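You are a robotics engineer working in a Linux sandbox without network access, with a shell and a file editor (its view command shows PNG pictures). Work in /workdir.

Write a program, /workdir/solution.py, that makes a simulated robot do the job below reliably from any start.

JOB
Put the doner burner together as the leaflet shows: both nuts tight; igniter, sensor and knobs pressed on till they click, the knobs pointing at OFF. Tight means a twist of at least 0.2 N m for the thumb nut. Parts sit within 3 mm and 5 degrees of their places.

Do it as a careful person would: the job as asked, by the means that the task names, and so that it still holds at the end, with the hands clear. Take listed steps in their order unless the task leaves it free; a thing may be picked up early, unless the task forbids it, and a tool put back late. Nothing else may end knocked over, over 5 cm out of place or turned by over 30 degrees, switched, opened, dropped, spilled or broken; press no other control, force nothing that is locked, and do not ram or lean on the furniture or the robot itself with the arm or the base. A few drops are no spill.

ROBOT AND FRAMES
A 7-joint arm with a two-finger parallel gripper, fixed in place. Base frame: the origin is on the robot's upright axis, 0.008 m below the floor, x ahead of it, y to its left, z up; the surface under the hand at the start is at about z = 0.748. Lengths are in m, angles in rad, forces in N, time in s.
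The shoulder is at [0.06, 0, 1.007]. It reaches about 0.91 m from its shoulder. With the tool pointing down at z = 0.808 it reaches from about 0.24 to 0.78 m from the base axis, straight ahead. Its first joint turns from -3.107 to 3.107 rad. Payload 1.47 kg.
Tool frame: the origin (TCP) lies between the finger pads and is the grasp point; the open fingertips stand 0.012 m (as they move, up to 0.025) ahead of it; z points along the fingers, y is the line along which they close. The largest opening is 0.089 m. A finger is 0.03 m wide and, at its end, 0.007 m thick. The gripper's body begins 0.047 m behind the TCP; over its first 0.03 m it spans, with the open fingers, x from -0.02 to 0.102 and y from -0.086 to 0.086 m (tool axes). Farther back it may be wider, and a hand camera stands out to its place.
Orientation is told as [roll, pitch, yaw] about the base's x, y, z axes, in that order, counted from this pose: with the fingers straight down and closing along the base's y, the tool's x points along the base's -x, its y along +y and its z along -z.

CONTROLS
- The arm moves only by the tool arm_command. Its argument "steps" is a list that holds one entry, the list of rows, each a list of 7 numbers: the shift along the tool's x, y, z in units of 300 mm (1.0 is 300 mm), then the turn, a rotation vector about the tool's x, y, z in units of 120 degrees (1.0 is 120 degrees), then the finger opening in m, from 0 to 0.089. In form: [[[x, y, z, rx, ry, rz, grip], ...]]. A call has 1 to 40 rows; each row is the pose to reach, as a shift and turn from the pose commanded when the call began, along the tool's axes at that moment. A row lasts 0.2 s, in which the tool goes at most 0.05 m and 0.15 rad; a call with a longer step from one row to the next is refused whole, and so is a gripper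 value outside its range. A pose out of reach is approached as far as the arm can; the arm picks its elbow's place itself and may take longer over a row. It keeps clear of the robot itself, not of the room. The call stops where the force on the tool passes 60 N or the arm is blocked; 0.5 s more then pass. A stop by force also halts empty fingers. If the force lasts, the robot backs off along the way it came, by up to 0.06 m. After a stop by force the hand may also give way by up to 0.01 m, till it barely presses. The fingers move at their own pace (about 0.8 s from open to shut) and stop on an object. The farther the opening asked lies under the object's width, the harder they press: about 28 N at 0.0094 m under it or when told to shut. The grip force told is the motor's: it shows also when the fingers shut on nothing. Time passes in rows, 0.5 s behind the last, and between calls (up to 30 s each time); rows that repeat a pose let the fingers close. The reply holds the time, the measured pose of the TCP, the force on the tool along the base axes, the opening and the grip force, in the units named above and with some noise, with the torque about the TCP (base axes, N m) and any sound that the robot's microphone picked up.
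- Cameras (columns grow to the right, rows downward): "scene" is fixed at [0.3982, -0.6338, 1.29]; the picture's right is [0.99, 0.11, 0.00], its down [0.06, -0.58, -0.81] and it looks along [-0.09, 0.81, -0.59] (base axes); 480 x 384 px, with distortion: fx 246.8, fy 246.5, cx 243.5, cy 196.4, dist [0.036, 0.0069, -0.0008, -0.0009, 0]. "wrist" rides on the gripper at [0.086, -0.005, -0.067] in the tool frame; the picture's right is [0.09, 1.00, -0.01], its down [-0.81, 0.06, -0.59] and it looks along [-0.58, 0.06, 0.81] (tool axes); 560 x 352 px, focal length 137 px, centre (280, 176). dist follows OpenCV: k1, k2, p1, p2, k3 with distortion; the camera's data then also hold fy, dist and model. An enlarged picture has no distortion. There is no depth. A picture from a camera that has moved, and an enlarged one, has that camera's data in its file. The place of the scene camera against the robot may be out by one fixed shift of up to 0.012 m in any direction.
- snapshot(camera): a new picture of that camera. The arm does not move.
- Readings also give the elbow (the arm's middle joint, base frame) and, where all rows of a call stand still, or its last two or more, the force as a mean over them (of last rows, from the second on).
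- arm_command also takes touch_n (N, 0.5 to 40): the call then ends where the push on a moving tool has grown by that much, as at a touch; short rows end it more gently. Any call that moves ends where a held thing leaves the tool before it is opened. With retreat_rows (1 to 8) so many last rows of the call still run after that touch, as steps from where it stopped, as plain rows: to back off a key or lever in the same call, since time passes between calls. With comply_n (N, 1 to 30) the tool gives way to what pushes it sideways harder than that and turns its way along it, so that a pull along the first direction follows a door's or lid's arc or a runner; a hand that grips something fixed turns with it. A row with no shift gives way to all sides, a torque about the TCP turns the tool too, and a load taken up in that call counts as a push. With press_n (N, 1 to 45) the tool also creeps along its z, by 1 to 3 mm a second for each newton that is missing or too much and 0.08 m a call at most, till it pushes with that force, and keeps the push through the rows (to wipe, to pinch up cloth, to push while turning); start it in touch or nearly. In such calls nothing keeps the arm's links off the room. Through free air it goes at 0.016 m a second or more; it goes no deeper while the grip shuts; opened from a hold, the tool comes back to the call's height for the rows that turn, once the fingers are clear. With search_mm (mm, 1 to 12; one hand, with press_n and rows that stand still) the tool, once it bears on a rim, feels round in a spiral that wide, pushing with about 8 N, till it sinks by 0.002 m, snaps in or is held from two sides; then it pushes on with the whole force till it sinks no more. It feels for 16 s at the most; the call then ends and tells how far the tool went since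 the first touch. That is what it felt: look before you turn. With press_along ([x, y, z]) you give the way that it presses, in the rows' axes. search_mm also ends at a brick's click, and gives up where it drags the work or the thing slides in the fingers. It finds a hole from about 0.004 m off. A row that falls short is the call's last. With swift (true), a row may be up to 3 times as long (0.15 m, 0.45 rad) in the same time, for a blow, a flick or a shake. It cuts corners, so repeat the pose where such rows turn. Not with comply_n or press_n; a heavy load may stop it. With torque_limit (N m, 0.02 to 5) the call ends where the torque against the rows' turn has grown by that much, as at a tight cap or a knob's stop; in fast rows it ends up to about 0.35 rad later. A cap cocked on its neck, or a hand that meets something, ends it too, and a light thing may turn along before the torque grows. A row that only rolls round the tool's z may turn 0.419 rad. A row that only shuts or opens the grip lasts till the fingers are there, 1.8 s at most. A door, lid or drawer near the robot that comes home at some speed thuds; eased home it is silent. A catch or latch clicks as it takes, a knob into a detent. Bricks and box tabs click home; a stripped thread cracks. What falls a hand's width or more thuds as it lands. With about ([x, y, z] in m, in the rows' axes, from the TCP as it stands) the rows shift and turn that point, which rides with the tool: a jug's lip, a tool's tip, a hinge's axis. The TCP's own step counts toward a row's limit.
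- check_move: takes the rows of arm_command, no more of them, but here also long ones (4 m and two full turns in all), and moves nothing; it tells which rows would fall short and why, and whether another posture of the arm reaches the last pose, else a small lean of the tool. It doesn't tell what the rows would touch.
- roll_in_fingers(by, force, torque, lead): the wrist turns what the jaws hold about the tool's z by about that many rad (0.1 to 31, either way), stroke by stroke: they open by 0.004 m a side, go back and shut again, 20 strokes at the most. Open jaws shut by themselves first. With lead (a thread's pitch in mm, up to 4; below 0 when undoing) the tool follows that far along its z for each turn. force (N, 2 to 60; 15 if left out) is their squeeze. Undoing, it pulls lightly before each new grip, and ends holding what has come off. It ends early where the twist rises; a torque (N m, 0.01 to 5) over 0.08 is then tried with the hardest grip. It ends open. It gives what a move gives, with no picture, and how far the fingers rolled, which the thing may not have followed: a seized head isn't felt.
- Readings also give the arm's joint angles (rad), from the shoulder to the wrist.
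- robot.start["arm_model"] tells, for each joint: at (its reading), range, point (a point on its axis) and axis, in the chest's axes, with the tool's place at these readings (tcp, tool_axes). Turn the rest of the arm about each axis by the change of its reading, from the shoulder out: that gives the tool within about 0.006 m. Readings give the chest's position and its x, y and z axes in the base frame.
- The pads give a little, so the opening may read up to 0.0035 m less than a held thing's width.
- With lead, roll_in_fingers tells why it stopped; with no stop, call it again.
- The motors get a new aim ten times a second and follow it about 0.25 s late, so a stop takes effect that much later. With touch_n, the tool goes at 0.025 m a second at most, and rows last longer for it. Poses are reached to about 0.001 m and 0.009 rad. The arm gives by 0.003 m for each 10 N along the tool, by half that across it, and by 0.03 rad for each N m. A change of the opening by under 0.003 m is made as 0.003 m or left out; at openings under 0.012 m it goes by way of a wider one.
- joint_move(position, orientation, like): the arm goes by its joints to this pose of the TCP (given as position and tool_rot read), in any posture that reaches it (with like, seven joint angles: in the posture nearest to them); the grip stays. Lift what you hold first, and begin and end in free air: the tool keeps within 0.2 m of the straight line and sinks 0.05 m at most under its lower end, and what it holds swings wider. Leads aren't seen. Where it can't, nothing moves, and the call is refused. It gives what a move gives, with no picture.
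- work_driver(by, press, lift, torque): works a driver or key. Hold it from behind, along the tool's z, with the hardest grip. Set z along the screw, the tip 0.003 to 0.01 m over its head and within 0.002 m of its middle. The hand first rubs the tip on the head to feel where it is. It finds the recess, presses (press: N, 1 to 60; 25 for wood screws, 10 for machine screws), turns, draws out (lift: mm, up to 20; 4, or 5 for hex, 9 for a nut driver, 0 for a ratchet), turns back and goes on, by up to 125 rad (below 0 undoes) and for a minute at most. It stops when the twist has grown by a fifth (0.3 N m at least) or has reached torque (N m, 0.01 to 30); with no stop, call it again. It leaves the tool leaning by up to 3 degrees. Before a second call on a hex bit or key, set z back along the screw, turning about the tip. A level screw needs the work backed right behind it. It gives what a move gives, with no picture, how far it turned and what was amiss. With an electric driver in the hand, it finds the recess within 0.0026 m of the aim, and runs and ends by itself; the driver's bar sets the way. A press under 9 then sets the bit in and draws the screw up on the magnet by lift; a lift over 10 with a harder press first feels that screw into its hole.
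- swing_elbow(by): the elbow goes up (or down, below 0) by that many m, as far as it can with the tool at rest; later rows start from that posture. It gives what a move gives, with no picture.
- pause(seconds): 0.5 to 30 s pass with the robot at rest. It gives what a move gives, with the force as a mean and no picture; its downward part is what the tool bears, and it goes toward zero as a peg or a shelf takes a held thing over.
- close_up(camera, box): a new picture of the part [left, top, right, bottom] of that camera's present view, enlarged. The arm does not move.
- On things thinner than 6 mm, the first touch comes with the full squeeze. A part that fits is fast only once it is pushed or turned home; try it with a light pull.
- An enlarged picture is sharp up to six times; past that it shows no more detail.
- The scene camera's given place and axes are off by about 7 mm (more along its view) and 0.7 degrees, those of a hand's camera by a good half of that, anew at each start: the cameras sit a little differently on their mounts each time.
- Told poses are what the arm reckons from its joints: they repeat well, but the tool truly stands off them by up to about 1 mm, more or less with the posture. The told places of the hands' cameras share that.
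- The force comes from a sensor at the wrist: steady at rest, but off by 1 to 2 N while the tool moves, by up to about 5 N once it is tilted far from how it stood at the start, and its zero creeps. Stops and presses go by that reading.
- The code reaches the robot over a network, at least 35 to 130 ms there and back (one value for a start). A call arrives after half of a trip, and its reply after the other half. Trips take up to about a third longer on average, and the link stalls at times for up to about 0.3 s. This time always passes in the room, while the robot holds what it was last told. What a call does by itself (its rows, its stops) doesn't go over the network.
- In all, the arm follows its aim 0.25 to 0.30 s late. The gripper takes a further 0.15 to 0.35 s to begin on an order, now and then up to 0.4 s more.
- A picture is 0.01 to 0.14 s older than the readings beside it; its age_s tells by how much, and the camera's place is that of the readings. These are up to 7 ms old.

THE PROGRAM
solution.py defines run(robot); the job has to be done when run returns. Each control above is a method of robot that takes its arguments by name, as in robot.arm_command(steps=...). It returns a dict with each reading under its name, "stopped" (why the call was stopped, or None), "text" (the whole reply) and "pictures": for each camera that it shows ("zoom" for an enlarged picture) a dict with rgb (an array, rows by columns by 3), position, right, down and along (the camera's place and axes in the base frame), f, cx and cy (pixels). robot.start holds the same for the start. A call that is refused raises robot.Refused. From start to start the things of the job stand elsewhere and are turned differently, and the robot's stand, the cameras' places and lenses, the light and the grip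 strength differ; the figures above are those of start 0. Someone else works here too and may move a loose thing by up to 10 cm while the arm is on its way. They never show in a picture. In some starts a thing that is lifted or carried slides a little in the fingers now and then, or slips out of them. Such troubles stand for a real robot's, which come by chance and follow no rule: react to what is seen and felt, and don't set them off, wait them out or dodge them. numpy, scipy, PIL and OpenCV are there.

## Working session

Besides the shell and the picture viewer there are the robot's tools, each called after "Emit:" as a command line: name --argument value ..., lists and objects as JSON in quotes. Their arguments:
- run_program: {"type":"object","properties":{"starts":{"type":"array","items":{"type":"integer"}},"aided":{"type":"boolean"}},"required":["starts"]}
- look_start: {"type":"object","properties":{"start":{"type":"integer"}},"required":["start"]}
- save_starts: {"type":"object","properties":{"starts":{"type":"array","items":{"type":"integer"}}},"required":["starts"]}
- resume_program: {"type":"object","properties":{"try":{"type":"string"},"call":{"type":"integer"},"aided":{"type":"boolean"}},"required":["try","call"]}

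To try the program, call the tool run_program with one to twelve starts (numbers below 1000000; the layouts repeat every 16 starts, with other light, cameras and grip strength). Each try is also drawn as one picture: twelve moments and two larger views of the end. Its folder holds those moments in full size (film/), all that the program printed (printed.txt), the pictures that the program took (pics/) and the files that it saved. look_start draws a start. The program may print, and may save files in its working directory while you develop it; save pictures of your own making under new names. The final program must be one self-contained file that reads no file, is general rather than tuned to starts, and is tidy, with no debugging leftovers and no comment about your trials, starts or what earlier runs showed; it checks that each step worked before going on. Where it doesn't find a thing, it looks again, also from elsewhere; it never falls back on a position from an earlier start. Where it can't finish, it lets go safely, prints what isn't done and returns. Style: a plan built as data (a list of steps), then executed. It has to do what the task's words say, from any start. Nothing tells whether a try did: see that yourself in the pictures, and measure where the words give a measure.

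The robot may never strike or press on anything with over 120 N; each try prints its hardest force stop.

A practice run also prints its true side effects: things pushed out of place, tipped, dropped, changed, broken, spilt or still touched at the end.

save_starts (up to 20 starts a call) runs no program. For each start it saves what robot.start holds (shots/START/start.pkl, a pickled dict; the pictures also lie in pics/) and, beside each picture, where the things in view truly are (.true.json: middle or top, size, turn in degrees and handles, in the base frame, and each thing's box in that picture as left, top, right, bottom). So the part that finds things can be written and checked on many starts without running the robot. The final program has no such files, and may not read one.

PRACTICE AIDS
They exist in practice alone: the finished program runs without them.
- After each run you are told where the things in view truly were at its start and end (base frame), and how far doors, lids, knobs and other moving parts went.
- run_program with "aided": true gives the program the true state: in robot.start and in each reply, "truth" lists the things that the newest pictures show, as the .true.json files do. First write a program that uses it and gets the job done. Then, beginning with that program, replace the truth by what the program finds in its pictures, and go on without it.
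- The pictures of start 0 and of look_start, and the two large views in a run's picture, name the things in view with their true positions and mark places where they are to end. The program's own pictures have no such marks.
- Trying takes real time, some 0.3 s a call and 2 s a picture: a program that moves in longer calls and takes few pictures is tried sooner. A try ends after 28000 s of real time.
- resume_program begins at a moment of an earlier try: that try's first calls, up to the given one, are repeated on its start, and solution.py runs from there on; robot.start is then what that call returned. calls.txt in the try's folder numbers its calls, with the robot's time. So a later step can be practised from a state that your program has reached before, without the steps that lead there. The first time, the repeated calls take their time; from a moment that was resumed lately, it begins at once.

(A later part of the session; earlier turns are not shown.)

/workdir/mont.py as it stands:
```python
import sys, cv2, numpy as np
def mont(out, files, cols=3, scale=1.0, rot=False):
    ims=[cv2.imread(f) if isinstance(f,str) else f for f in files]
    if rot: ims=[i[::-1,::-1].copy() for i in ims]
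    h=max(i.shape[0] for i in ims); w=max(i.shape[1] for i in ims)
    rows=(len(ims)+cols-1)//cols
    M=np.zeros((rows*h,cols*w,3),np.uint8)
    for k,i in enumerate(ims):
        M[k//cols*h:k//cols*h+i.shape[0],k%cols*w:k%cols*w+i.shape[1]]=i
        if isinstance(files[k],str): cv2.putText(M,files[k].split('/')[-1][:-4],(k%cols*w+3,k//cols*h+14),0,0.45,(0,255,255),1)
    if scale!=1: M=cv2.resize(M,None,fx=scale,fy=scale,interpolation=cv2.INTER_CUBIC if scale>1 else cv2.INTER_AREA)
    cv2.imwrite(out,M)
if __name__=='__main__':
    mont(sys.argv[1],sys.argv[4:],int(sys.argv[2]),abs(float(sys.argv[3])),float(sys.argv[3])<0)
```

View /workdir/tmp/m2.png

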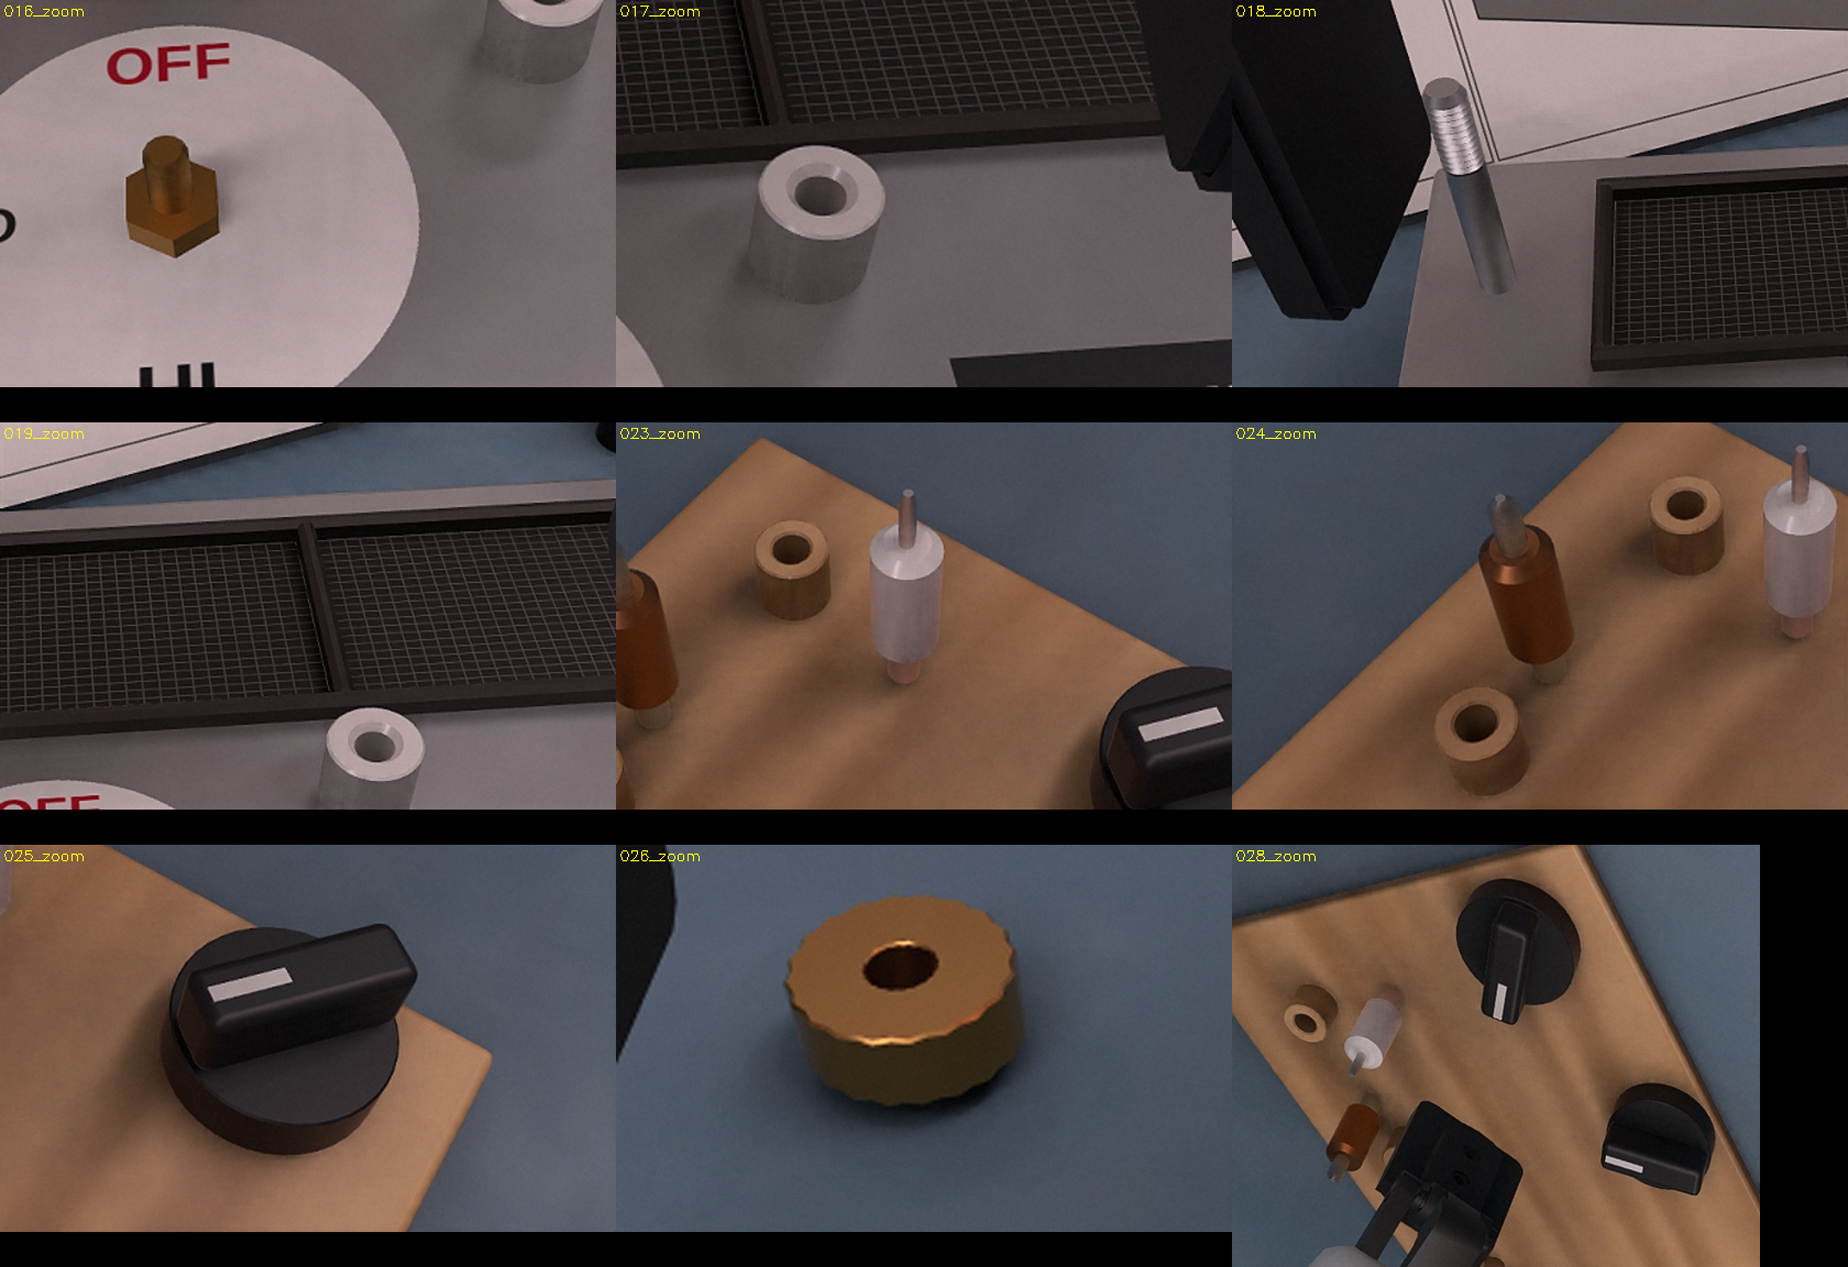

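```bash
cd /workdir
cat > solution.py <<'EOF'
import numpy as np, cv2, pickle, time
from scipy.spatial.transform import Rotation as Rot
np.set_printoptions(precision=2,suppress=True,linewidth=200)
R0=np.diag([-1.,1,-1])
def rot_of(rpy): return Rot.from_euler('xyz',rpy).as_matrix()@R0
L=open('log.txt','w')
def log(*a): print(*a,file=L,flush=True)
class A:
    def __init__(s,robot):
        s.r=robot; s.last=robot.start; s.g=0.089
        s.p=np.array(s.last['position']); s.R=rot_of([0,0,0])
    def go(s,p,rpy,n=1,hold=0,**k):
        p=np.array(p,float);p0=s.p;Ra=s.R;Rb=rot_of(rpy)
        d=Ra.T@(p-p0); w=Rot.from_matrix(Ra.T@Rb).as_rotvec()
        n=int(max(n,np.ceil(np.linalg.norm(d)/0.045),np.ceil(np.linalg.norm(w)/0.14)))
        rows=[list(d*k/n/0.3)+list(w*k/n/np.radians(120))+[s.g] for k in list(range(1,n+1))+[n]*hold]
        t=time.time()
        s.last=l=s.r.arm_command(steps=[[[float(v) for v in r] for r in rows]],**k)
        s.p=p;s.R=Rb
        s.show('go %s'%(1000*(p-p0)),time.time()-t)
    def show(s,tag,dt=0):
        l=s.last
        log(tag,'t',l['time_s'],'err',1000*(l['position']-s.p),1000*Rot.from_matrix(rot_of(l['tool_rot'])@s.R.T).as_rotvec(),l['ft_force'],l['grip_width'],l['stopped'],'%.2f'%dt)
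    def pause(s,t):
        s.last=s.r.pause(seconds=t); s.show('pause')
def run(robot):
    a=A(robot)
    Y=[0,0,-np.pi]
    a.go([0.5,0.2,1.0],[0,0,-1.5])
    a.go([0.62,0.07,0.92],Y)
    a.pause(0.5);a.pause(1);a.pause(2)
    p=np.array([0.62,0.07,0.92])
    for ax in range(3):
        for d in (0.3,0.3,0.3,0.3,-0.3,-0.3,-0.3,-0.3,5,-5):
            p=p.copy();p[ax]+=d/1000; a.go(p,Y)
    a.go(p,Y);a.go(p,Y)
    for i in range(5):
        r=robot.snapshot(camera='wrist'); c=r['pictures']['wrist']; log(list(r.keys()) if i==0 else '',list(c['position']*1000),c['along']*1000,c['right']*1000)
    for g in (0.06,0.04,0.02,0.0):
        a.g=g; a.go(p,Y); robot.snapshot(camera='wrist')
    a.go([0.62,0.07,0.83],Y)
    a.go([0.62,0.07,0.79],Y,touch_n=3,n=10)
    log(a.last['text'])
    a.pause(1)
    log(a.last['text'])
    a.p=np.array(a.last['position'])
    a.go(a.p,Y)
    a.go(a.p+[0,0,0.01],Y)
    a.go(a.p+[0,0,-0.02],Y,touch_n=2,n=40)
    log(a.last['text'])
    a.p=np.array(a.last['position'])
    a.go(a.p,Y,hold=5,press_n=10)
    log(a.last['text'])
    a.p=np.array(a.last['position'])
    a.go(a.p,Y)
    a.go(a.p+[0,0,0.1],Y)
    log(robot.check_move(steps=[[[0.3,0,0,0,0,0,0],[0.6,0,0,0,0,0,0]]]))
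EOF
```

```text
(no output)
```

Emit:
run_program --starts '[0]' --aided true

```text
start 0: the program ran to its end; ended at 60 s after 60 calls; force stops 0; side effects: none; picture: runs/005_start0/film.png
truly, at the start (base frame, m): burner case middle [0.644, 0.073, 0.79], turned -98.0 degrees; burner tile middle [0.332, 0.197, 0.754], turned 71.0 degrees; burner tile middle [0.359, 0.438, 0.754], turned -8.0 degrees; burner tile middle [0.586, 0.398, 0.754], turned -162.0 degrees; burner tile middle [0.519, 0.446, 0.754], turned 31.0 degrees; burner guard middle [0.483, 0.131, 0.766], turned -83.0 degrees; spacer middle [0.496, -0.077, 0.758], turned -118.0 degrees; spacer middle [0.779, 0.026, 0.758], turned 4.0 degrees; thumb nut middle [0.748, -0.321, 0.754], turned 58.0 degrees; gas knob middle [0.54, -0.276, 0.769], turned -105.0 degrees; spark igniter middle [0.623, -0.317, 0.779], turned -154.0 degrees; thumb nut middle [0.405, -0.324, 0.754], turned -178.0 degrees; gas knob middle [0.576, -0.343, 0.769], turned -19.0 degrees; flame sensor middle [0.641, -0.277, 0.779], turned -18.0 degrees; guard rest middle [0.467, 0.154, 0.755], turned -66.0 degrees
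truly, at the end (base frame, m): burner case middle [0.644, 0.073, 0.79], turned -98.0 degrees; burner tile middle [0.332, 0.197, 0.754], turned 71.0 degrees; burner tile middle [0.359, 0.438, 0.754], turned -8.0 degrees; burner tile middle [0.586, 0.398, 0.754], turned -162.0 degrees; burner tile middle [0.519, 0.446, 0.754], turned 31.0 degrees; burner guard middle [0.483, 0.131, 0.766], turned -83.0 degrees; spacer middle [0.496, -0.077, 0.758], turned -118.0 degrees; spacer middle [0.779, 0.026, 0.758], turned 4.0 degrees; thumb nut middle [0.748, -0.321, 0.754], turned 58.0 degrees; gas knob middle [0.54, -0.276, 0.769], turned -105.0 degrees; spark igniter middle [0.623, -0.317, 0.779], turned -154.0 degrees; thumb nut middle [0.405, -0.324, 0.754], turned -178.0 degrees; gas knob middle [0.576, -0.343, 0.769], turned -19.0 degrees; flame sensor middle [0.641, -0.277, 0.779], turned -18.0 degrees; guard rest middle [0.467, 0.154, 0.755], turned -66.0 degrees; burner leaflet middle [0.882, 0.184, 0.883], turned -79.0 degrees
```

Emit:
save_starts --starts '[16,32,17,19]'

```text
shots/16: start.pkl, pics/000_scene.true.json, pics/000_wrist.true.json
shots/32: start.pkl, pics/000_scene.true.json, pics/000_wrist.true.json
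shots/17: start.pkl, pics/000_scene.true.json, pics/000_wrist.true.json
shots/19: start.pkl, pics/000_scene.true.json, pics/000_wrist.true.json
```

```bash
cd /workdir && grep -v -E '^(chest|elbow|joint)' runs/005_start0/log.txt | sed 's/np.float64//g' | cut -c1-420; python3 -c "
import json,pickle
for s in (0,16,32):
    t=json.load(open(f'shots/{s}/pics/000_scene.true.json'))
    d=pickle.load(open(f'shots/{s}/start.pkl','rb'))
    print(s,d['position'],d['pictures']['wrist']['f'],d['pictures']['wrist']['along'],d['pictures']['scene']['position'],[(x['centre'],x['size'][0]) for x in t['things'][:3]])
"
```

```text
go [ 105.5 -159.7  -59.4] t 2.8 err [-0.6 -0.2 -0.5] [ 3.13 -1.79 -4.  ] [-0.1, 0.1, 0.1] 0.0888 None 1.41
go [ 120. -130.  -80.] t 5.8 err [ 0.5 -0.4  0.4] [ 5.   2.  -1.6] [0.3, 0.3, 0.2] 0.0888 None 1.54
pause t 6.9 err [ 0.  -0.4  0.3] [ 4.   -2.   -1.59] [-0.1, 0.1, 0.0] 0.0888 None 0.00
pause t 8.5 err [ 0.  -0.4  0.2] [ 4.   -2.   -1.59] [0.0, 0.1, 0.0] 0.0888 None 0.00
pause t 11.1 err [ 0.  -0.4  0.2] [ 4.   -2.   -1.59] [0.1, 0.1, -0.1] 0.0888 None 0.00
go [0.3 0.  0. ] t 11.9 err [-0.3 -0.4  0.2] [ 4.   -2.   -1.59] [-0.1, 0.1, -0.1] 0.0888 None 0.68
go [0.3 0.  0. ] t 12.8 err [ 0.4 -0.3  0.2] [ 4.   -2.   -1.59] [-0.1, 0.3, -0.2] 0.0888 None 0.44
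go [0.3 0.  0. ] t 13.6 err [ 0.1 -0.3  0.2] [ 4.   -2.   -1.59] [0.0, 0.3, -0.2] 0.0888 None 0.42
go [0.3 0.  0. ] t 14.4 err [-0.2 -0.3  0.2] [ 4.   -2.   -1.59] [-0.1, 0.3, -0.2] 0.0888 None 0.42
go [-0.3  0.   0. ] t 15.2 err [ 0.1 -0.3  0.2] [ 4.   -2.   -1.59] [-0.1, 0.3, -0.1] 0.0888 None 0.41
go [-0.3  0.   0. ] t 16.1 err [ 0.4 -0.3  0.2] [ 4.   -2.   -1.59] [-0.1, 0.3, -0.3] 0.0888 None 0.41
go [-0.3  0.   0. ] t 16.9 err [-0.3 -0.4  0.1] [ 4.   -2.   -1.59] [0.2, 0.0, -0.4] 0.0888 None 0.42
go [-0.3  0.   0. ] t 17.7 err [ 0.  -0.4  0.2] [ 4.   -2.   -1.59] [0.1, 0.1, -0.4] 0.0888 None 0.62
go [5. 0. 0.] t 18.5 err [-0.1  0.1  0.5] [ 5.   -2.   -1.59] [0.2, 0.2, 0.0] 0.0888 None 0.43
go [-5.  0.  0.] t 19.3 err [-0.1 -0.3 -0.7] [ 4.   -2.   -1.59] [-0.3, 0.0, 0.0] 0.0888 None 0.43
go [0.  0.3 0. ] t 20.1 err [-0.1 -0.6 -0.6] [ 4.   -2.   -1.59] [0.0, 0.0, -0.1] 0.0888 None 0.43
go [0.  0.3 0. ] t 21.0 err [-0.5  0.3 -0.6] [ 4.   -2.   -1.59] [0.1, -0.2, -0.4] 0.0888 None 0.45
go [0.  0.3 0. ] t 21.8 err [-0.5 -0.2 -0.6] [ 4.   -2.   -1.59] [0.1, -0.2, -0.4] 0.0888 None 0.47
go [0.  0.3 0. ] t 22.6 err [-0.5 -0.5 -0.6] [ 4.   -2.   -1.59] [0.0, -0.1, -0.4] 0.0888 None 0.46
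go [ 0.  -0.3  0. ] t 23.4 err [-0.5 -0.2 -0.6] [ 4.   -2.   -1.59] [0.0, -0.3, -0.3] 0.0888 None 0.67
go [ 0.  -0.3  0. ] t 24.3 err [-0.5  0.1 -0.6] [ 4.   -2.   -1.59] [-0.1, -0.2, -0.5] 0.0888 None 0.45
go [ 0.  -0.3  0. ] t 25.1 err [-0.5  0.4 -0.6] [ 4.   -2.   -1.59] [-0.1, -0.2, -0.3] 0.0888 None 0.44
go [ 0.  -0.3  0. ] t 25.9 err [-0.3 -0.5 -0.6] [ 4.   -2.   -1.59] [0.1, 0.1, -0.2] 0.0888 None 0.44
go [0. 5. 0.] t 26.7 err [ 0.1 -0.  -0.6] [ 4.   -2.   -1.59] [0.0, -0.2, -0.2] 0.0888 None 0.46
go [ 0. -5.  0.] t 27.6 err [-0.5 -0.4 -0.4] [ 5.   -2.   -1.59] [0.3, 0.2, -0.1] 0.0888 None 0.46
go [0.  0.  0.3] t 28.4 err [-0.3 -0.3  0.3] [ 4.   -2.   -1.59] [0.2, 0.3, -0.2] 0.0888 None 0.46
go [0.  0.  0.3] t 29.2 err [-0.3 -0.4 -0.1] [ 4.   -2.   -1.59] [0.2, 0.2, -0.1] 0.0888 None 0.73
go [0.  0.  0.3] t 30.0 err [-0.3 -0.4 -0.4] [ 4.   -2.   -1.59] [0.1, 0.3, -0.1] 0.0888 None 0.46
go [0.  0.  0.3] t 30.9 err [-0.5 -0.3  0.3] [ 4.   -2.   -1.59] [-0.1, 0.2, -0.3] 0.0888 None 0.46
go [ 0.   0.  -0.3] t 31.7 err [-0.2 -0.4 -0.6] [ 4.   -2.   -1.59] [0.0, 0.0, -0.4] 0.0888 None 0.51
go [ 0.   0.  -0.3] t 32.5 err [-0.2 -0.4 -0.2] [ 4.   -2.   -1.59] [0.0, 0.0, -0.4] 0.0888 None 0.49
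go [ 0.   0.  -0.3] t 33.3 err [-0.2 -0.4  0.1] [ 4.   -2.   -1.59] [0.0, 0.1, -0.4] 0.0888 None 0.49
go [ 0.   0.  -0.3] t 34.1 err [-0.2 -0.4  0.4] [ 4.   -2.   -1.59] [0.1, 0.1, -0.2] 0.0888 None 0.48
go [0. 0. 5.] t 35.0 err [-0.5 -0.3 -0.2] [ 4.   -2.   -1.59] [0.2, 0.3, -0.3] 0.0888 None 0.68
go [ 0.  0. -5.] t 35.8 err [-0.2 -0.4 -0.3] [ 4.   -0.   -1.59] [-0.1, 0.1, 0.2] 0.0888 None 0.47
go [0. 0. 0.] t 36.6 err [-0.2 -0.4 -0.1] [ 4.   -2.   -1.59] [0.1, 0.1, 0.0] 0.0888 None 0.45
go [0. 0. 0.] t 37.4 err [-0.2 -0.3 -0.1] [ 4.   -2.   -1.59] [0.1, 0.0, 0.0] 0.0888 None 0.46
['stopped', 'text', 'taken', 'truth', 'pictures'] [(705.0999999999999), (74.0), (987.7)] [-583.3  -56.  -810.3] [  83.9 -996.4    8.4]
 [(705.0999999999999), (74.0), (987.7)] [-583.3  -56.  -810.3] [  84.  -996.4    8.4]
 [(705.0999999999999), (73.89999999999999), (987.7)] [-583.3  -56.  -810.3] [  83.9 -996.4    8.4]
 [(705.0999999999999), (73.89999999999999), (987.7)] [-583.3  -56.  -810.3] [  83.9 -996.4    8.4]
 [(705.0999999999999), (74.0), (987.7)] [-583.3  -56.  -810.3] [  83.9 -996.4    8.4]
go [0. 0. 0.] t 39.6 err [-0.2 -0.4 -0.1] [ 4.   -2.   -1.59] [0.0, 0.0, 0.2] 0.06 None 0.84
go [0. 0. 0.] t 41.1 err [-0.2 -0.4 -0.1] [ 4.   -2.   -1.59] [0.1, -0.1, 0.0] 0.04 None 0.77
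go [0. 0. 0.] t 42.5 err [-0.2 -0.3 -0.1] [ 4.   -2.   -1.59] [0.0, 0.0, 0.0] 0.02 None 0.66
go [0. 0. 0.] t 44.0 err [-0.2 -0.3 -0.1] [ 4.   -2.   -1.59] [0.0, 0.0, 0.1] 0.0 None 0.82
go [  0.   0. -90.] t 45.3 err [ 0.1 -0.1 -0.2] [ 4.   -0.01 -3.59] [-0.3, 0.1, -0.2] 0.0 None 0.79
go [  0.   0. -40.] t 47.2 err [ 0.4 -0.2 24. ] [ 4.   -0.   -1.59] [-0.3, 0.0, 0.6] 0.0 stopped in row 6: the force on the tool changed by as much as was asked; the commanded pose now lies on the row's line, as far along as the tool got 1.60
time_s: 47.2
position: [0.6204, 0.0698, 0.814]
tool_rot: [-0.004, 0.0, 3.14]
ft_force: [-0.3, 0.0, 0.6]
ft_torque: [-0.02, 0.04, 0.01]
grip_width: 0.0
gripper_force: 22.5
stopped in row 6: the force on the tool changed by as much as was asked; the commanded pose now lies on the row's line, as far along as the tool got
pause t 48.8 err [-0.4 -0.4 23.9] [ 4.   -2.   -1.59] [0.0, -0.1, -0.2] 0.0 None 0.00
time_s: 48.8
position: [0.6196, 0.0696, 0.8139]
tool_rot: [-0.004, 0.002, 3.14]
ft_force: [0.0, -0.1, -0.2]
mean force: [-0.01, -0.04, -0.15]
ft_torque: [0.02, 0.0, 0.0]
grip_width: 0.0
gripper_force: 22.4
go [0. 0. 0.] t 49.7 err [0. 0. 0.] [ 4.   -2.   -1.59] [0.0, -0.1, -0.3] 0.0 None 0.92
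go [ 0.  0. 10.] t 50.5 err [ 0.3  0.3 -0.2] [ 4.   -2.   -1.59] [-0.1, 0.0, -0.3] 0.0 None 0.58
go [  0.   0. -20.] t 55.8 err [ 0.1  0.1 10.1] [ 4.   -0.   -1.59] [-0.1, 0.2, 0.5] 0.0 stopped in row 23: the force on the tool changed by as much as was asked; the commanded pose now lies on the row's line, as far along as the tool got 3.52
time_s: 55.8
position: [0.6197, 0.0697, 0.814]
tool_rot: [-0.004, 0.0, 3.14]
ft_force: [-0.1, 0.2, 0.5]
ft_torque: [-0.03, 0.02, 0.01]
grip_width: 0.0
gripper_force: 23.0
stopped in row 23: the force on the tool changed by as much as was asked; the commanded pose now lies on the row's line, as far along as the tool got
go [0. 0. 0.] t 57.6 err [ 0.4  0.  -0.1] [ 4.   -0.   -1.59] [-4.7, 0.0, 8.8] 0.0 None 1.95
time_s: 57.6
position: [0.6201, 0.0697, 0.8139]
tool_rot: [-0.004, 0.0, 3.14]
ft_force: [-4.7, 0.0, 8.8]
mean force: [-4.63, -0.15, 9.2]
ft_torque: [-0.08, -0.01, 0.0]
grip_width: 0.0
gripper_force: 22.9
go [0. 0. 0.] t 58.5 err [0.  0.  0.1] [ 4.   -0.   -1.59] [-4.2, -0.1, 9.0] 0.0 None 0.74
go [  0.   0. 100.] t 59.7 err [-0.6 -0.1 -5.5] [ 4.   -2.   -1.59] [0.0, 0.4, 0.1] 0.0 None 0.89
{'stopped': None, 'text': 'would fall short: row 2 (row 2: the arm is stretched; short by 0.035 m and 0.0 rad; no clear posture reaches the last pose from here; it does with the tool turned by [0.367, -0.367, 0.0] rad about the base axes)', 'would fall short': 'row 2 (row 2: the arm is stretched; short by 0.035 m and 0.0 rad; no clear posture reaches the last pose from here; it does with the tool turned by [0.367, -0
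0 [0.3945, 0.3597, 1.0594] 136.9 [ 0.5855  0.0618 -0.8083] [ 0.3982 -0.6338  1.29  ] [([0.644, 0.073, 0.79], 0.365), ([0.332, 0.197, 0.754], 0.062), ([0.359, 0.438, 0.754], 0.062)]
16 [0.4118, -0.0894, 1.1051] 146.1 [ 0.5504  0.0526 -0.8333] [0.3986 0.6348 1.2887] [([0.644, 0.073, 0.79], 0.365), ([0.332, 0.197, 0.754], 0.062), ([0.359, 0.438, 0.754], 0.062)]
32 [0.4139, 0.3373, 1.0674] 146.5 [ 0.4475 -0.0604 -0.8923] [ 0.0598 -0.4863  1.2907] [([0.644, 0.073, 0.79], 0.365), ([0.332, 0.197, 0.754], 0.062), ([0.359, 0.438, 0.754], 0.062)]
```

```bash
cd /workdir && mkdir -p src
cat > src/collect.py <<'EOF'
import numpy as np, cv2, pickle, time
from scipy.spatial.transform import Rotation as Rot
np.set_printoptions(precision=3,suppress=True,linewidth=200)
R0=np.diag([-1.,1,-1]); SH=np.array([0.06,0,1.007])
def rot_of(rpy): return Rot.from_euler('xyz',rpy).as_matrix()@R0
def ex(v): return Rot.from_rotvec(v).as_matrix()
L=open('log.txt','w')
def log(*a): print(*a,file=L,flush=True)
def ori(yaw,lean): return ex([lean[0],lean[1],0])@ex([0,0,yaw])@R0
def stretch(p,R):
    d=p-0.247*R[:,2]-SH; a=d@R[:,2]; b=np.sqrt(d@d-a*a); return np.hypot(a,b-0.076)
def az(p): return np.arctan2(p[1],p[0]-0.06)
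def outward(p,t): a=az(p); return np.array([np.sin(a),-np.cos(a)])*t
class A:
    def __init__(s,robot):
        s.r=robot; s.last=robot.start; s.g=0.089
        s.p=np.array(s.last['position']); s.yaw=0; s.lean=np.zeros(2)
        c=robot.start['pictures']['wrist']; R=rot_of(s.last['tool_rot'])
        s.cp=R.T@(c['position']-s.last['position']); s.cR=R.T@np.array([c['right'],c['down'],c['along']]).T; s.f=c['f']
        s.meta=[]
    def go(s,p,yaw,lean=(0,0)):
        p=np.array(p,float); lean=np.array(lean,float)
        while stretch(p,ori(yaw,lean))>0.635: lean=lean+outward(p,0.02)
        Ra=ori(s.yaw,s.lean)
        n=int(max(1,np.ceil(np.linalg.norm(p-s.p)/0.045),np.ceil((abs(yaw-s.yaw)+np.linalg.norm(lean-s.lean))/0.14)))
        if n>38:
            s.go((p+s.p)/2,(yaw+s.yaw)/2,(lean+s.lean)/2); return s.go(p,yaw,lean)
        rows=[]
        for k in list(range(1,n+1))+[n]:
            t=k/n
            rows.append(list(Ra.T@(p-s.p)*t/0.3)+list(Rot.from_matrix(Ra.T@ori(s.yaw+(yaw-s.yaw)*t,s.lean+(lean-s.lean)*t)).as_rotvec()/np.radians(120))+[s.g])
        s.last=l=s.r.arm_command(steps=[[[float(v) for v in r] for r in rows]])
        s.p,s.yaw,s.lean=p,yaw,lean
        log(l['time_s'],p,yaw,lean,'err',1000*(l['position']-p),l['joint angles'],l['elbow'],l['stopped'])
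    def shot(s,tag,box=None,cam='wrist'):
        r=s.r.snapshot(camera=cam) if box is None else s.r.close_up(camera=cam,box=[int(b) for b in box])
        pic=dict(list(r['pictures'].values())[0]); pic['rgb']=cv2.imencode('.png',pic['rgb'])[1]
        s.meta.append(dict(tag=tag,pic=pic,read={k:v for k,v in s.last.items() if k not in('pictures','truth')},truth=r.get('truth')))
        return r
    def zoom(s,tag,P,size):
        R=rot_of(s.last['tool_rot']); q=(R@s.cR).T@(np.array(P)-(s.last['position']+R@s.cp))
        u=280+s.f*q[0]/q[2]; v=176+s.f*q[1]/q[2]; h=np.clip(s.f*size/q[2]/2,29.5,176)
        u=np.clip(u,h*1.59,560-h*1.59); v=np.clip(v,h,352-h)
        return s.shot(tag,[u-h*1.59,v-h,u+h*1.59,v+h])
def run(robot):
    a=A(robot)
    T={}
    def add(tr):
        for t in tr: T[(t['name'],round(t['centre'][0],2),round(t['centre'][1],2))]=t
    add(robot.start['truth'])
    for y in (0.4,0,-0.4):
        p=np.array([0.56,y,1.12]); a.go(p,-np.pi,(0,-0.3))
        add(a.shot('survey1')['truth'])
        for u in (40,240):
            for v in (0,80):
                add(a.shot('survey2',[u,v,u+280,v+176])['truth'])
    case=[t for t in T.values() if t['name']=='burner case'][0]
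    c=np.array(case['centre']); cy=np.radians(case['yaw'])+np.pi/2
    for t in T.values():
        if t['name']=='burner leaflet':
            sc=robot.start['pictures']['scene']; d=np.array(t['centre'])-sc['position']
            u=sc['cx']+sc['f']*(d@sc['right'])/(d@sc['along']); v=sc['cy']+sc['f']*(d@sc['down'])/(d@sc['along']); h=min(190,sc['f']*0.21/(d@sc['along']))
            u=np.clip(u,h*1.25,480-h*1.25); v=np.clip(v,h,384-h)
            a.go([0.35,0.0,1.1],-np.pi)
            a.shot('leaflet',[u-1.25*h,v-h,u+1.25*h,v+h],'scene')
    p=c+[-0.03,0,0.13]
    for k,(dy,dz,tl) in enumerate([(-2.6,0,0),(-1.3,0,0),(0,0,0),(1.3,0,0),(2.6,0,0),(0,0.1,0),(0,0,0.45)]):
        a.go(p+[0,0,dz],az(p)-np.pi+dy,outward(p,tl))
        a.shot('calib',[80,0,480,251])
    a.go(p+[0,0,-0.04],cy-np.pi)
    for u in (0,140,280): a.shot('case2',[u,20,u+280,196])
    a.go([0.4,0.0,1.0],-np.pi)
    a.go([0.5,0.0,1.0],-np.pi,(0,-0.8))
    for g in (0.089,0.06,0.04,0.02,0.0):
        a.g=g; a.go(a.p,a.yaw,a.lean); a.zoom('fingers',a.p+ori(a.yaw,a.lean)[:,2]*0.008,0.08)
    a.g=0.089
    for t in sorted(T.values(),key=lambda t:t['centre'][1]):
        if t['name'] in ('burner case','burner leaflet','guard rest'): continue
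        c=np.array(t['centre']); big=t['size'][0]>0.1
        yaw=az(c)-np.pi
        if c[0]>0.74 and abs(c[1]-case['centre'][1])<0.4: yaw+=2.6
        a.go(a.p*[1,1,0]+[0,0,0.92],a.yaw,a.lean)
        p=c+[0,0,0.15 if big else 0.09]
        if abs(yaw-a.yaw)>1.5: 
            m=(a.p+p)/2; m[0]=min(m[0],0.62); m[2]=0.93; a.go(m,a.yaw); a.go(m,yaw)
        a.go(p*[1,1,0]+[0,0,0.92],yaw)
        a.go(p,yaw)
        a.zoom(t['name'],c,0.3 if big else 0.085); a.meta[-1]['of']=t
    pickle.dump(dict(meta=a.meta,things=list(T.values())),open('data.pkl','wb'))
EOF
cp src/collect.py solution.py
```

```text
(no output)
```

Emit:
run_program --starts '[0,1,2,3,4,5,6,7]' --aided true

```text
start 0: the program ran to its end; ended at 137 s after 112 calls; force stops 0; side effects: none; picture: runs/007_start0/film.png
truly, at the start (base frame, m): burner case middle [0.644, 0.073, 0.79], turned -98.0 degrees; burner tile middle [0.332, 0.197, 0.754], turned 71.0 degrees; burner tile middle [0.359, 0.438, 0.754], turned -8.0 degrees; burner tile middle [0.586, 0.398, 0.754], turned -162.0 degrees; burner tile middle [0.519, 0.446, 0.754], turned 31.0 degrees; burner guard middle [0.483, 0.131, 0.766], turned -83.0 degrees; spacer middle [0.496, -0.077, 0.758], turned -118.0 degrees; spacer middle [0.779, 0.026, 0.758], turned 4.0 degrees; thumb nut middle [0.748, -0.321, 0.754], turned 58.0 degrees; gas knob middle [0.54, -0.276, 0.769], turned -105.0 degrees; spark igniter middle [0.623, -0.317, 0.779], turned -154.0 degrees; thumb nut middle [0.405, -0.324, 0.754], turned -178.0 degrees; gas knob middle [0.576, -0.343, 0.769], turned -19.0 degrees; flame sensor middle [0.641, -0.277, 0.779], turned -18.0 degrees; guard rest middle [0.467, 0.154, 0.755], turned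 -66.0 degrees
truly, at the end (base frame, m): burner case middle [0.644, 0.073, 0.79], turned -98.0 degrees; burner tile middle [0.332, 0.197, 0.754], turned 71.0 degrees; burner tile middle [0.359, 0.438, 0.754], turned -8.0 degrees; burner tile middle [0.586, 0.398, 0.754], turned -162.0 degrees; burner tile middle [0.519, 0.446, 0.754], turned 31.0 degrees; burner guard middle [0.483, 0.131, 0.766], turned -83.0 degrees; spacer middle [0.496, -0.077, 0.758], turned -118.0 degrees; spacer middle [0.779, 0.026, 0.758], turned 4.0 degrees; thumb nut middle [0.748, -0.321, 0.754], turned 58.0 degrees; gas knob middle [0.54, -0.276, 0.769], turned -105.0 degrees; spark igniter middle [0.623, -0.317, 0.779], turned -154.0 degrees; thumb nut middle [0.405, -0.324, 0.754], turned -178.0 degrees; gas knob middle [0.576, -0.343, 0.769], turned -19.0 degrees; flame sensor middle [0.641, -0.277, 0.779], turned -18.0 degrees; guard rest middle [0.467, 0.154, 0.755], turned -66.0 degrees; burner leaflet middle [0.882, 0.184, 0.883], turned -79.0 degrees

start 1: the program ran to its end; ended at 111 s after 108 calls; force stops 0; side effects: none; picture: runs/007_start1/film.png
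truly, at the start (base frame, m): burner case middle [0.653, 0.353, 0.779], turned -88.0 degrees; burner tile middle [0.37, 0.539, 0.743], turned 109.0 degrees; burner tile middle [0.25, 0.558, 0.743], turned -46.0 degrees; burner tile middle [0.461, 0.592, 0.743], turned -130.0 degrees; burner tile middle [0.284, 0.317, 0.743], turned 132.0 degrees; burner guard middle [0.498, 0.238, 0.755], turned -85.0 degrees; spacer middle [0.449, 0.097, 0.747], turned 6.0 degrees; spacer middle [0.428, 0.137, 0.747], turned -36.0 degrees; thumb nut middle [0.495, -0.123, 0.743], turned 59.0 degrees; gas knob middle [0.581, -0.068, 0.757], turned -107.0 degrees; spark igniter middle [0.678, -0.118, 0.768], turned -22.0 degrees; thumb nut middle [0.751, 0.019, 0.743], turned -85.0 degrees; gas knob middle [0.737, -0.086, 0.75], turned -21.0 degrees; flame sensor middle [0.658, -0.076, 0.768], turned -64.0 degrees; parts board middle [0.614, -0.089, 0.747], turned -59.0 degrees
truly, at the end (base frame, m): burner case middle [0.653, 0.353, 0.779], turned -88.0 degrees; burner tile middle [0.37, 0.539, 0.743], turned 109.0 degrees; burner tile middle [0.25, 0.558, 0.743], turned -46.0 degrees; burner tile middle [0.461, 0.592, 0.743], turned -130.0 degrees; burner tile middle [0.284, 0.317, 0.743], turned 132.0 degrees; burner guard middle [0.498, 0.238, 0.755], turned -85.0 degrees; spacer middle [0.449, 0.097, 0.747], turned 6.0 degrees; spacer middle [0.428, 0.137, 0.747], turned -36.0 degrees; thumb nut middle [0.495, -0.123, 0.743], turned 59.0 degrees; gas knob middle [0.581, -0.068, 0.757], turned -107.0 degrees; spark igniter middle [0.678, -0.118, 0.768], turned -22.0 degrees; thumb nut middle [0.751, 0.019, 0.743], turned -85.0 degrees; gas knob middle [0.737, -0.086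, 0.75], turned -21.0 degrees; flame sensor middle [0.658, -0.076, 0.768], turned -64.0 degrees

start 2: the program ran to its end; ended at 122 s after 108 calls; force stops 0; side effects: none; picture: runs/007_start2/film.png
truly, at the start (base frame, m): burner case middle [0.676, -0.073, 0.786], turned -114.0 degrees; burner tile middle [0.801, 0.21, 0.745], turned -75.0 degrees; burner tile middle [0.682, 0.259, 0.745], turned 68.0 degrees; burner tile middle [0.454, 0.054, 0.745], turned 118.0 degrees; burner tile middle [0.408, 0.22, 0.745], turned 2.0 degrees; burner guard middle [0.52, 0.03, 0.756], turned 66.0 degrees; spacer middle [0.494, -0.58, 0.75], turned 85.0 degrees; spacer middle [0.417, -0.151, 0.75], turned -106.0 degrees; thumb nut middle [0.485, -0.456, 0.754], turned 28.0 degrees; gas knob middle [0.429, -0.358, 0.761], turned 130.0 degrees; spark igniter middle [0.538, -0.398, 0.773], turned 173.0 degrees; thumb nut middle [0.63, -0.338, 0.745], turned 138.0 degrees; gas knob middle [0.273, -0.366, 0.753], turned -113.0 degrees; flame sensor middle [0.53, -0.459, 0.773], turned -173.0 degrees; guard rest middle [0.54, 0.021, 0.745], turned -109.0 degrees
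truly, at the end (base frame, m): burner case middle [0.676, -0.073, 0.786], turned -114.0 degrees; burner tile middle [0.801, 0.21, 0.745], turned -75.0 degrees; burner tile middle [0.682, 0.259, 0.745], turned 68.0 degrees; burner tile middle [0.454, 0.054, 0.745], turned 118.0 degrees; burner tile middle [0.408, 0.22, 0.745], turned 2.0 degrees; burner guard middle [0.52, 0.03, 0.756], turned 66.0 degrees; spacer middle [0.494, -0.58, 0.75], turned 85.0 degrees; spacer middle [0.417, -0.151, 0.75], turned -106.0 degrees; thumb nut middle [0.485, -0.456, 0.754], turned 28.0 degrees; gas knob middle [0.429, -0.358, 0.761], turned 130.0 degrees; spark igniter middle [0.538, -0.398, 0.773], turned 173.0 degrees; thumb nut middle [0.63, -0.338, 0.745], turned 138.0 degrees; gas knob middle [0.273, -0.366, 0.753], turned -113.0 degrees; guard rest middle [0.54, 0.021, 0.745], turned -109.0 degrees; burner leaflet middle [0.908, -0.129, 0.879], turned -107.0 degrees

start 3: the program ran to its end; ended at 110 s after 106 calls; force stops 0; side effects: none; picture: runs/007_start3/film.png
truly, at the start (base frame, m): burner case middle [0.673, -0.03, 0.794], turned -86.0 degrees; burner tile middle [0.684, 0.238, 0.755], turned 22.0 degrees; burner tile middle [0.324, 0.369, 0.755], turned 171.0 degrees; burner tile middle [0.426, 0.393, 0.755], turned -137.0 degrees; burner tile middle [0.514, 0.265, 0.755], turned -121.0 degrees; burner guard middle [0.413, -0.043, 0.766], turned 107.0 degrees; spacer middle [0.355, -0.281, 0.76], turned -52.0 degrees; spacer middle [0.591, -0.316, 0.768], turned -127.0 degrees; thumb nut middle [0.699, -0.525, 0.756], turned 103.0 degrees; gas knob middle [0.466, -0.349, 0.767], turned 177.0 degrees; spark igniter middle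 [0.613, -0.377, 0.782], turned 108.0 degrees; thumb nut middle [0.479, -0.249, 0.756], turned -1.0 degrees; gas knob middle [0.589, -0.424, 0.771], turned -57.0 degrees; flame sensor middle [0.629, -0.474, 0.782], turned -63.0 degrees; guard rest middle [0.435, -0.027, 0.756], turned -68.0 degrees
truly, at the end (base frame, m): burner case middle [0.673, -0.03, 0.794], turned -86.0 degrees; burner tile middle [0.684, 0.238, 0.755], turned 22.0 degrees; burner tile middle [0.324, 0.369, 0.755], turned 171.0 degrees; burner tile middle [0.426, 0.393, 0.755], turned -137.0 degrees; burner tile middle [0.514, 0.265, 0.755], turned -121.0 degrees; burner guard middle [0.413, -0.043, 0.766], turned 107.0 degrees; spacer middle [0.355, -0.281, 0.76], turned -52.0 degrees; spacer middle [0.591, -0.316, 0.768], turned -127.0 degrees; gas knob middle [0.466, -0.349, 0.767], turned 177.0 degrees; spark igniter middle [0.613, -0.377, 0.782], turned 108.0 degrees; thumb nut middle [0.479, -0.249, 0.756], turned -1.0 degrees; gas knob middle [0.589, -0.424, 0.771], turned -57.0 degrees; guard rest middle [0.435, -0.027, 0.756], turned -68.0 degrees

start 4: the program ran to its end; ended at 112 s after 104 calls; force stops 0; side effects: none; picture: runs/007_start4/film.png
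truly, at the start (base frame, m): burner case middle [0.678, 0.143, 0.788], turned -88.0 degrees; burner tile middle [0.71, 0.513, 0.75], turned -97.0 degrees; burner tile middle [0.426, 0.462, 0.75], turned -149.0 degrees; burner tile middle [0.568, 0.521, 0.75], turned -44.0 degrees; burner tile middle [0.345, 0.214, 0.75], turned -25.0 degrees; burner guard middle [0.498, 0.118, 0.759], turned 105.0 degrees; spacer middle [0.441, 0.007, 0.754], turned -97.0 degrees; spacer middle [0.366, -0.063, 0.754], turned -54.0 degrees; thumb nut middle [0.724, -0.133, 0.758], turned -93.0 degrees; gas knob middle [0.639, -0.244, 0.765], turned -57.0 degrees; spark igniter middle [0.64, -0.31, 0.777], turned -4.0 degrees; thumb nut middle [0.43, -0.144, 0.75], turned 124.0 degrees; gas knob middle [0.556, -0.414, 0.757], turned -156.0 degrees; flame sensor middle [0.689, -0.231, 0.777], turned 18.0 degrees; guard rest middle [0.521, 0.13, 0.75], turned -77.0 degrees
truly, at the end (base frame, m): burner case middle [0.678, 0.143, 0.788], turned -88.0 degrees; burner tile middle [0.71, 0.513, 0.75], turned -97.0 degrees; burner tile middle [0.426, 0.462, 0.75], turned -149.0 degrees; burner tile middle [0.568, 0.521, 0.75], turned -44.0 degrees; burner tile middle [0.345, 0.214, 0.75], turned -25.0 degrees; burner guard middle [0.498, 0.118, 0.759], turned 105.0 degrees; spacer middle [0.441, 0.007, 0.754], turned -97.0 degrees; spacer middle [0.366, -0.063, 0.754], turned -54.0 degrees; thumb nut middle [0.724, -0.133, 0.758], turned -93.0 degrees; gas knob middle [0.639, -0.244, 0.765], turned -57.0 degrees; spark igniter middle [0.64, -0.31, 0.777], turned -4.0 degrees; thumb nut middle [0.43, -0.144, 0.75], turned 124.0 degrees; gas knob middle [0.556, -0.414, 0.757], turned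 -156.0 degrees; flame sensor middle [0.689, -0.231, 0.777], turned 18.0 degrees; guard rest middle [0.521, 0.13, 0.75], turned -77.0 degrees

start 5: the program ran to its end; ended at 112 s after 106 calls; force stops 0; side effects: none; picture: runs/007_start5/film.png
truly, at the start (base frame, m): burner case middle [0.63, -0.271, 0.786], turned -106.0 degrees; burner tile middle [0.742, 0.105, 0.748], turned 71.0 degrees; burner tile middle [0.41, -0.015, 0.748], turned -47.0 degrees; burner tile middle [0.708, 0.006, 0.748], turned -10.0 degrees; burner tile middle [0.511, -0.026, 0.748], turned -50.0 degrees; burner guard middle [0.453, -0.285, 0.759], turned 54.0 degrees; spacer middle [0.492, -0.518, 0.76], turned 146.0 degrees; spacer middle [0.426, -0.727, 0.753], turned -8.0 degrees; thumb nut middle [0.612, -0.51, 0.749], turned 66.0 degrees; gas knob middle [0.279, -0.405, 0.756], turned -144.0 degrees; spark igniter middle [0.472, -0.615, 0.774], turned 153.0 degrees; thumb nut middle [0.431, -0.489, 0.757], turned -10.0 degrees; gas knob middle [0.304, -0.657, 0.756], turned 108.0 degrees; flame sensor middle [0.482, -0.665, 0.774], turned -102.0 degrees; guard rest middle [0.443, -0.277, 0.749], turned -106.0 degrees; parts board middle [0.455, -0.591, 0.753], turned -108.0 degrees
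truly, at the end (base frame, m): burner case middle [0.63, -0.271, 0.786], turned -106.0 degrees; burner tile middle [0.742, 0.105, 0.748], turned 71.0 degrees; burner tile middle [0.41, -0.015, 0.748], turned -47.0 degrees; burner tile middle [0.708, 0.006, 0.748], turned -10.0 degrees; burner tile middle [0.511, -0.026, 0.748], turned -50.0 degrees; burner guard middle [0.453, -0.285, 0.759], turned 54.0 degrees; spacer middle [0.492, -0.518, 0.76], turned 146.0 degrees; spacer middle [0.426, -0.727, 0.753], turned -8.0 degrees; thumb nut middle [0.612, -0.51, 0.749], turned 66.0 degrees; gas knob middle [0.279, -0.405, 0.756], turned -144.0 degrees; spark igniter middle [0.472, -0.615, 0.774], turned 153.0 degrees; thumb nut middle [0.431, -0.489, 0.757], turned -10.0 degrees; gas knob middle [0.304, -0.657, 0.756], turned 108.0 degrees; flame sensor middle [0.482, -0.665, 0.774], turned -102.0 degrees

start 6: the program ran to its end; ended at 105 s after 104 calls; force stops 0; side effects: none; picture: runs/007_start6/film.png
truly, at the start (base frame, m): burner case middle [0.678, 0.138, 0.793], turned -80.0 degrees; burner tile middle [0.605, 0.526, 0.753], turned 151.0 degrees; burner tile middle [0.594, 0.443, 0.753], turned -33.0 degrees; burner tile middle [0.513, 0.38, 0.753], turned -2.0 degrees; burner tile middle [0.378, 0.187, 0.753], turned -12.0 degrees; burner guard middle [0.474, 0.124, 0.764], turned 87.0 degrees; spacer middle [0.493, -0.129, 0.766], turned -79.0 degrees; spacer middle [0.74, -0.291, 0.757], turned -171.0 degrees; thumb nut middle [0.482, -0.213, 0.761], turned -171.0 degrees; gas knob middle [0.548, -0.21, 0.769], turned 32.0 degrees; spark igniter middle [0.625, -0.23, 0.781], turned 138.0 degrees; thumb nut middle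 [0.322, -0.283, 0.753], turned 114.0 degrees; gas knob middle [0.581, -0.324, 0.769], turned -35.0 degrees; flame sensor middle [0.61, -0.303, 0.781], turned 61.0 degrees; guard rest middle [0.487, 0.114, 0.753], turned -80.0 degrees; parts board middle [0.566, -0.227, 0.757], turned -73.0 degrees
truly, at the end (base frame, m): burner case middle [0.678, 0.138, 0.793], turned -80.0 degrees; burner tile middle [0.605, 0.526, 0.753], turned 151.0 degrees; burner tile middle [0.594, 0.443, 0.753], turned -33.0 degrees; burner tile middle [0.513, 0.38, 0.753], turned -2.0 degrees; burner tile middle [0.378, 0.187, 0.753], turned -12.0 degrees; burner guard middle [0.474, 0.124, 0.764], turned 87.0 degrees; spacer middle [0.493, -0.129, 0.766], turned -79.0 degrees; thumb nut middle [0.482, -0.213, 0.761], turned -171.0 degrees; gas knob middle [0.548, -0.21, 0.769], turned 32.0 degrees; spark igniter middle [0.625, -0.23, 0.781], turned 138.0 degrees; thumb nut middle [0.322, -0.283, 0.753], turned 114.0 degrees; gas knob middle [0.581, -0.324, 0.769], turned -35.0 degrees; flame sensor middle [0.61, -0.303, 0.781], turned 61.0 degrees; guard rest middle [0.487, 0.114, 0.753], turned -80.0 degrees; burner leaflet middle [0.913, 0.234, 0.888], turned -82.0 degrees

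start 7: the program ran to its end; ended at 116 s after 108 calls; force stops 0; side effects: none; picture: runs/007_start7/film.png
truly, at the start (base frame, m): burner case middle [0.656, 0.205, 0.791], turned -84.0 degrees; burner tile middle [0.473, 0.682, 0.754], turned 43.0 degrees; burner tile middle [0.709, 0.5, 0.754], turned -161.0 degrees; burner tile middle [0.31, 0.418, 0.754], turned -37.0 degrees; burner tile middle [0.547, 0.479, 0.754], turned -9.0 degrees; burner guard middle [0.507, 0.182, 0.767], turned -91.0 degrees; thumb nut middle [0.408, -0.204, 0.755], turned 69.0 degrees; gas knob middle [0.492, -0.183, 0.761], turned -140.0 degrees; spark igniter middle [0.671, -0.195, 0.78], turned 10.0 degrees; thumb nut middle [0.42, 0.116, 0.755], turned 6.0 degrees; gas knob middle [0.64, -0.231, 0.769], turned -50.0 degrees; flame sensor middle [0.713, -0.215, 0.78], turned 79.0 degrees; parts board middle [0.62, -0.175, 0.759], turned -65.0 degrees
truly, at the end (base frame, m): burner case middle [0.656, 0.205, 0.791], turned -84.0 degrees; burner tile middle [0.473, 0.682, 0.754], turned 43.0 degrees; burner tile middle [0.709, 0.5, 0.754], turned -161.0 degrees; burner tile middle [0.31, 0.418, 0.754], turned -37.0 degrees; burner tile middle [0.547, 0.479, 0.754], turned -9.0 degrees; burner guard middle [0.507, 0.182, 0.767], turned -91.0 degrees; spacer middle [0.644, -0.034, 0.759], turned -124.0 degrees; spacer middle [0.778, -0.038, 0.759], turned 15.0 degrees; gas knob middle [0.492, -0.183, 0.761], turned -140.0 degrees; spark igniter middle [0.671, -0.195, 0.78], turned 10.0 degrees; thumb nut middle [0.42, 0.116, 0.755], turned 6.0 degrees; gas knob middle [0.64, -0.231, 0.769], turned -50.0 degrees; flame sensor middle [0.713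, -0.215, 0.78], turned 79.0 degrees; parts board middle [0.62, -0.175, 0.759], turned -65.0 degrees
```

```bash
cd /workdir; ls runs; du -sh runs; df -h . | tail -1
```

```text
002_start0
003_start0
004_start0
005_start0
007_start0
007_start1
007_start2
007_start3
007_start4
007_start5
007_start6
007_start7
239M	runs
/dev/vda        252G  1.6G   80G   2% /
```

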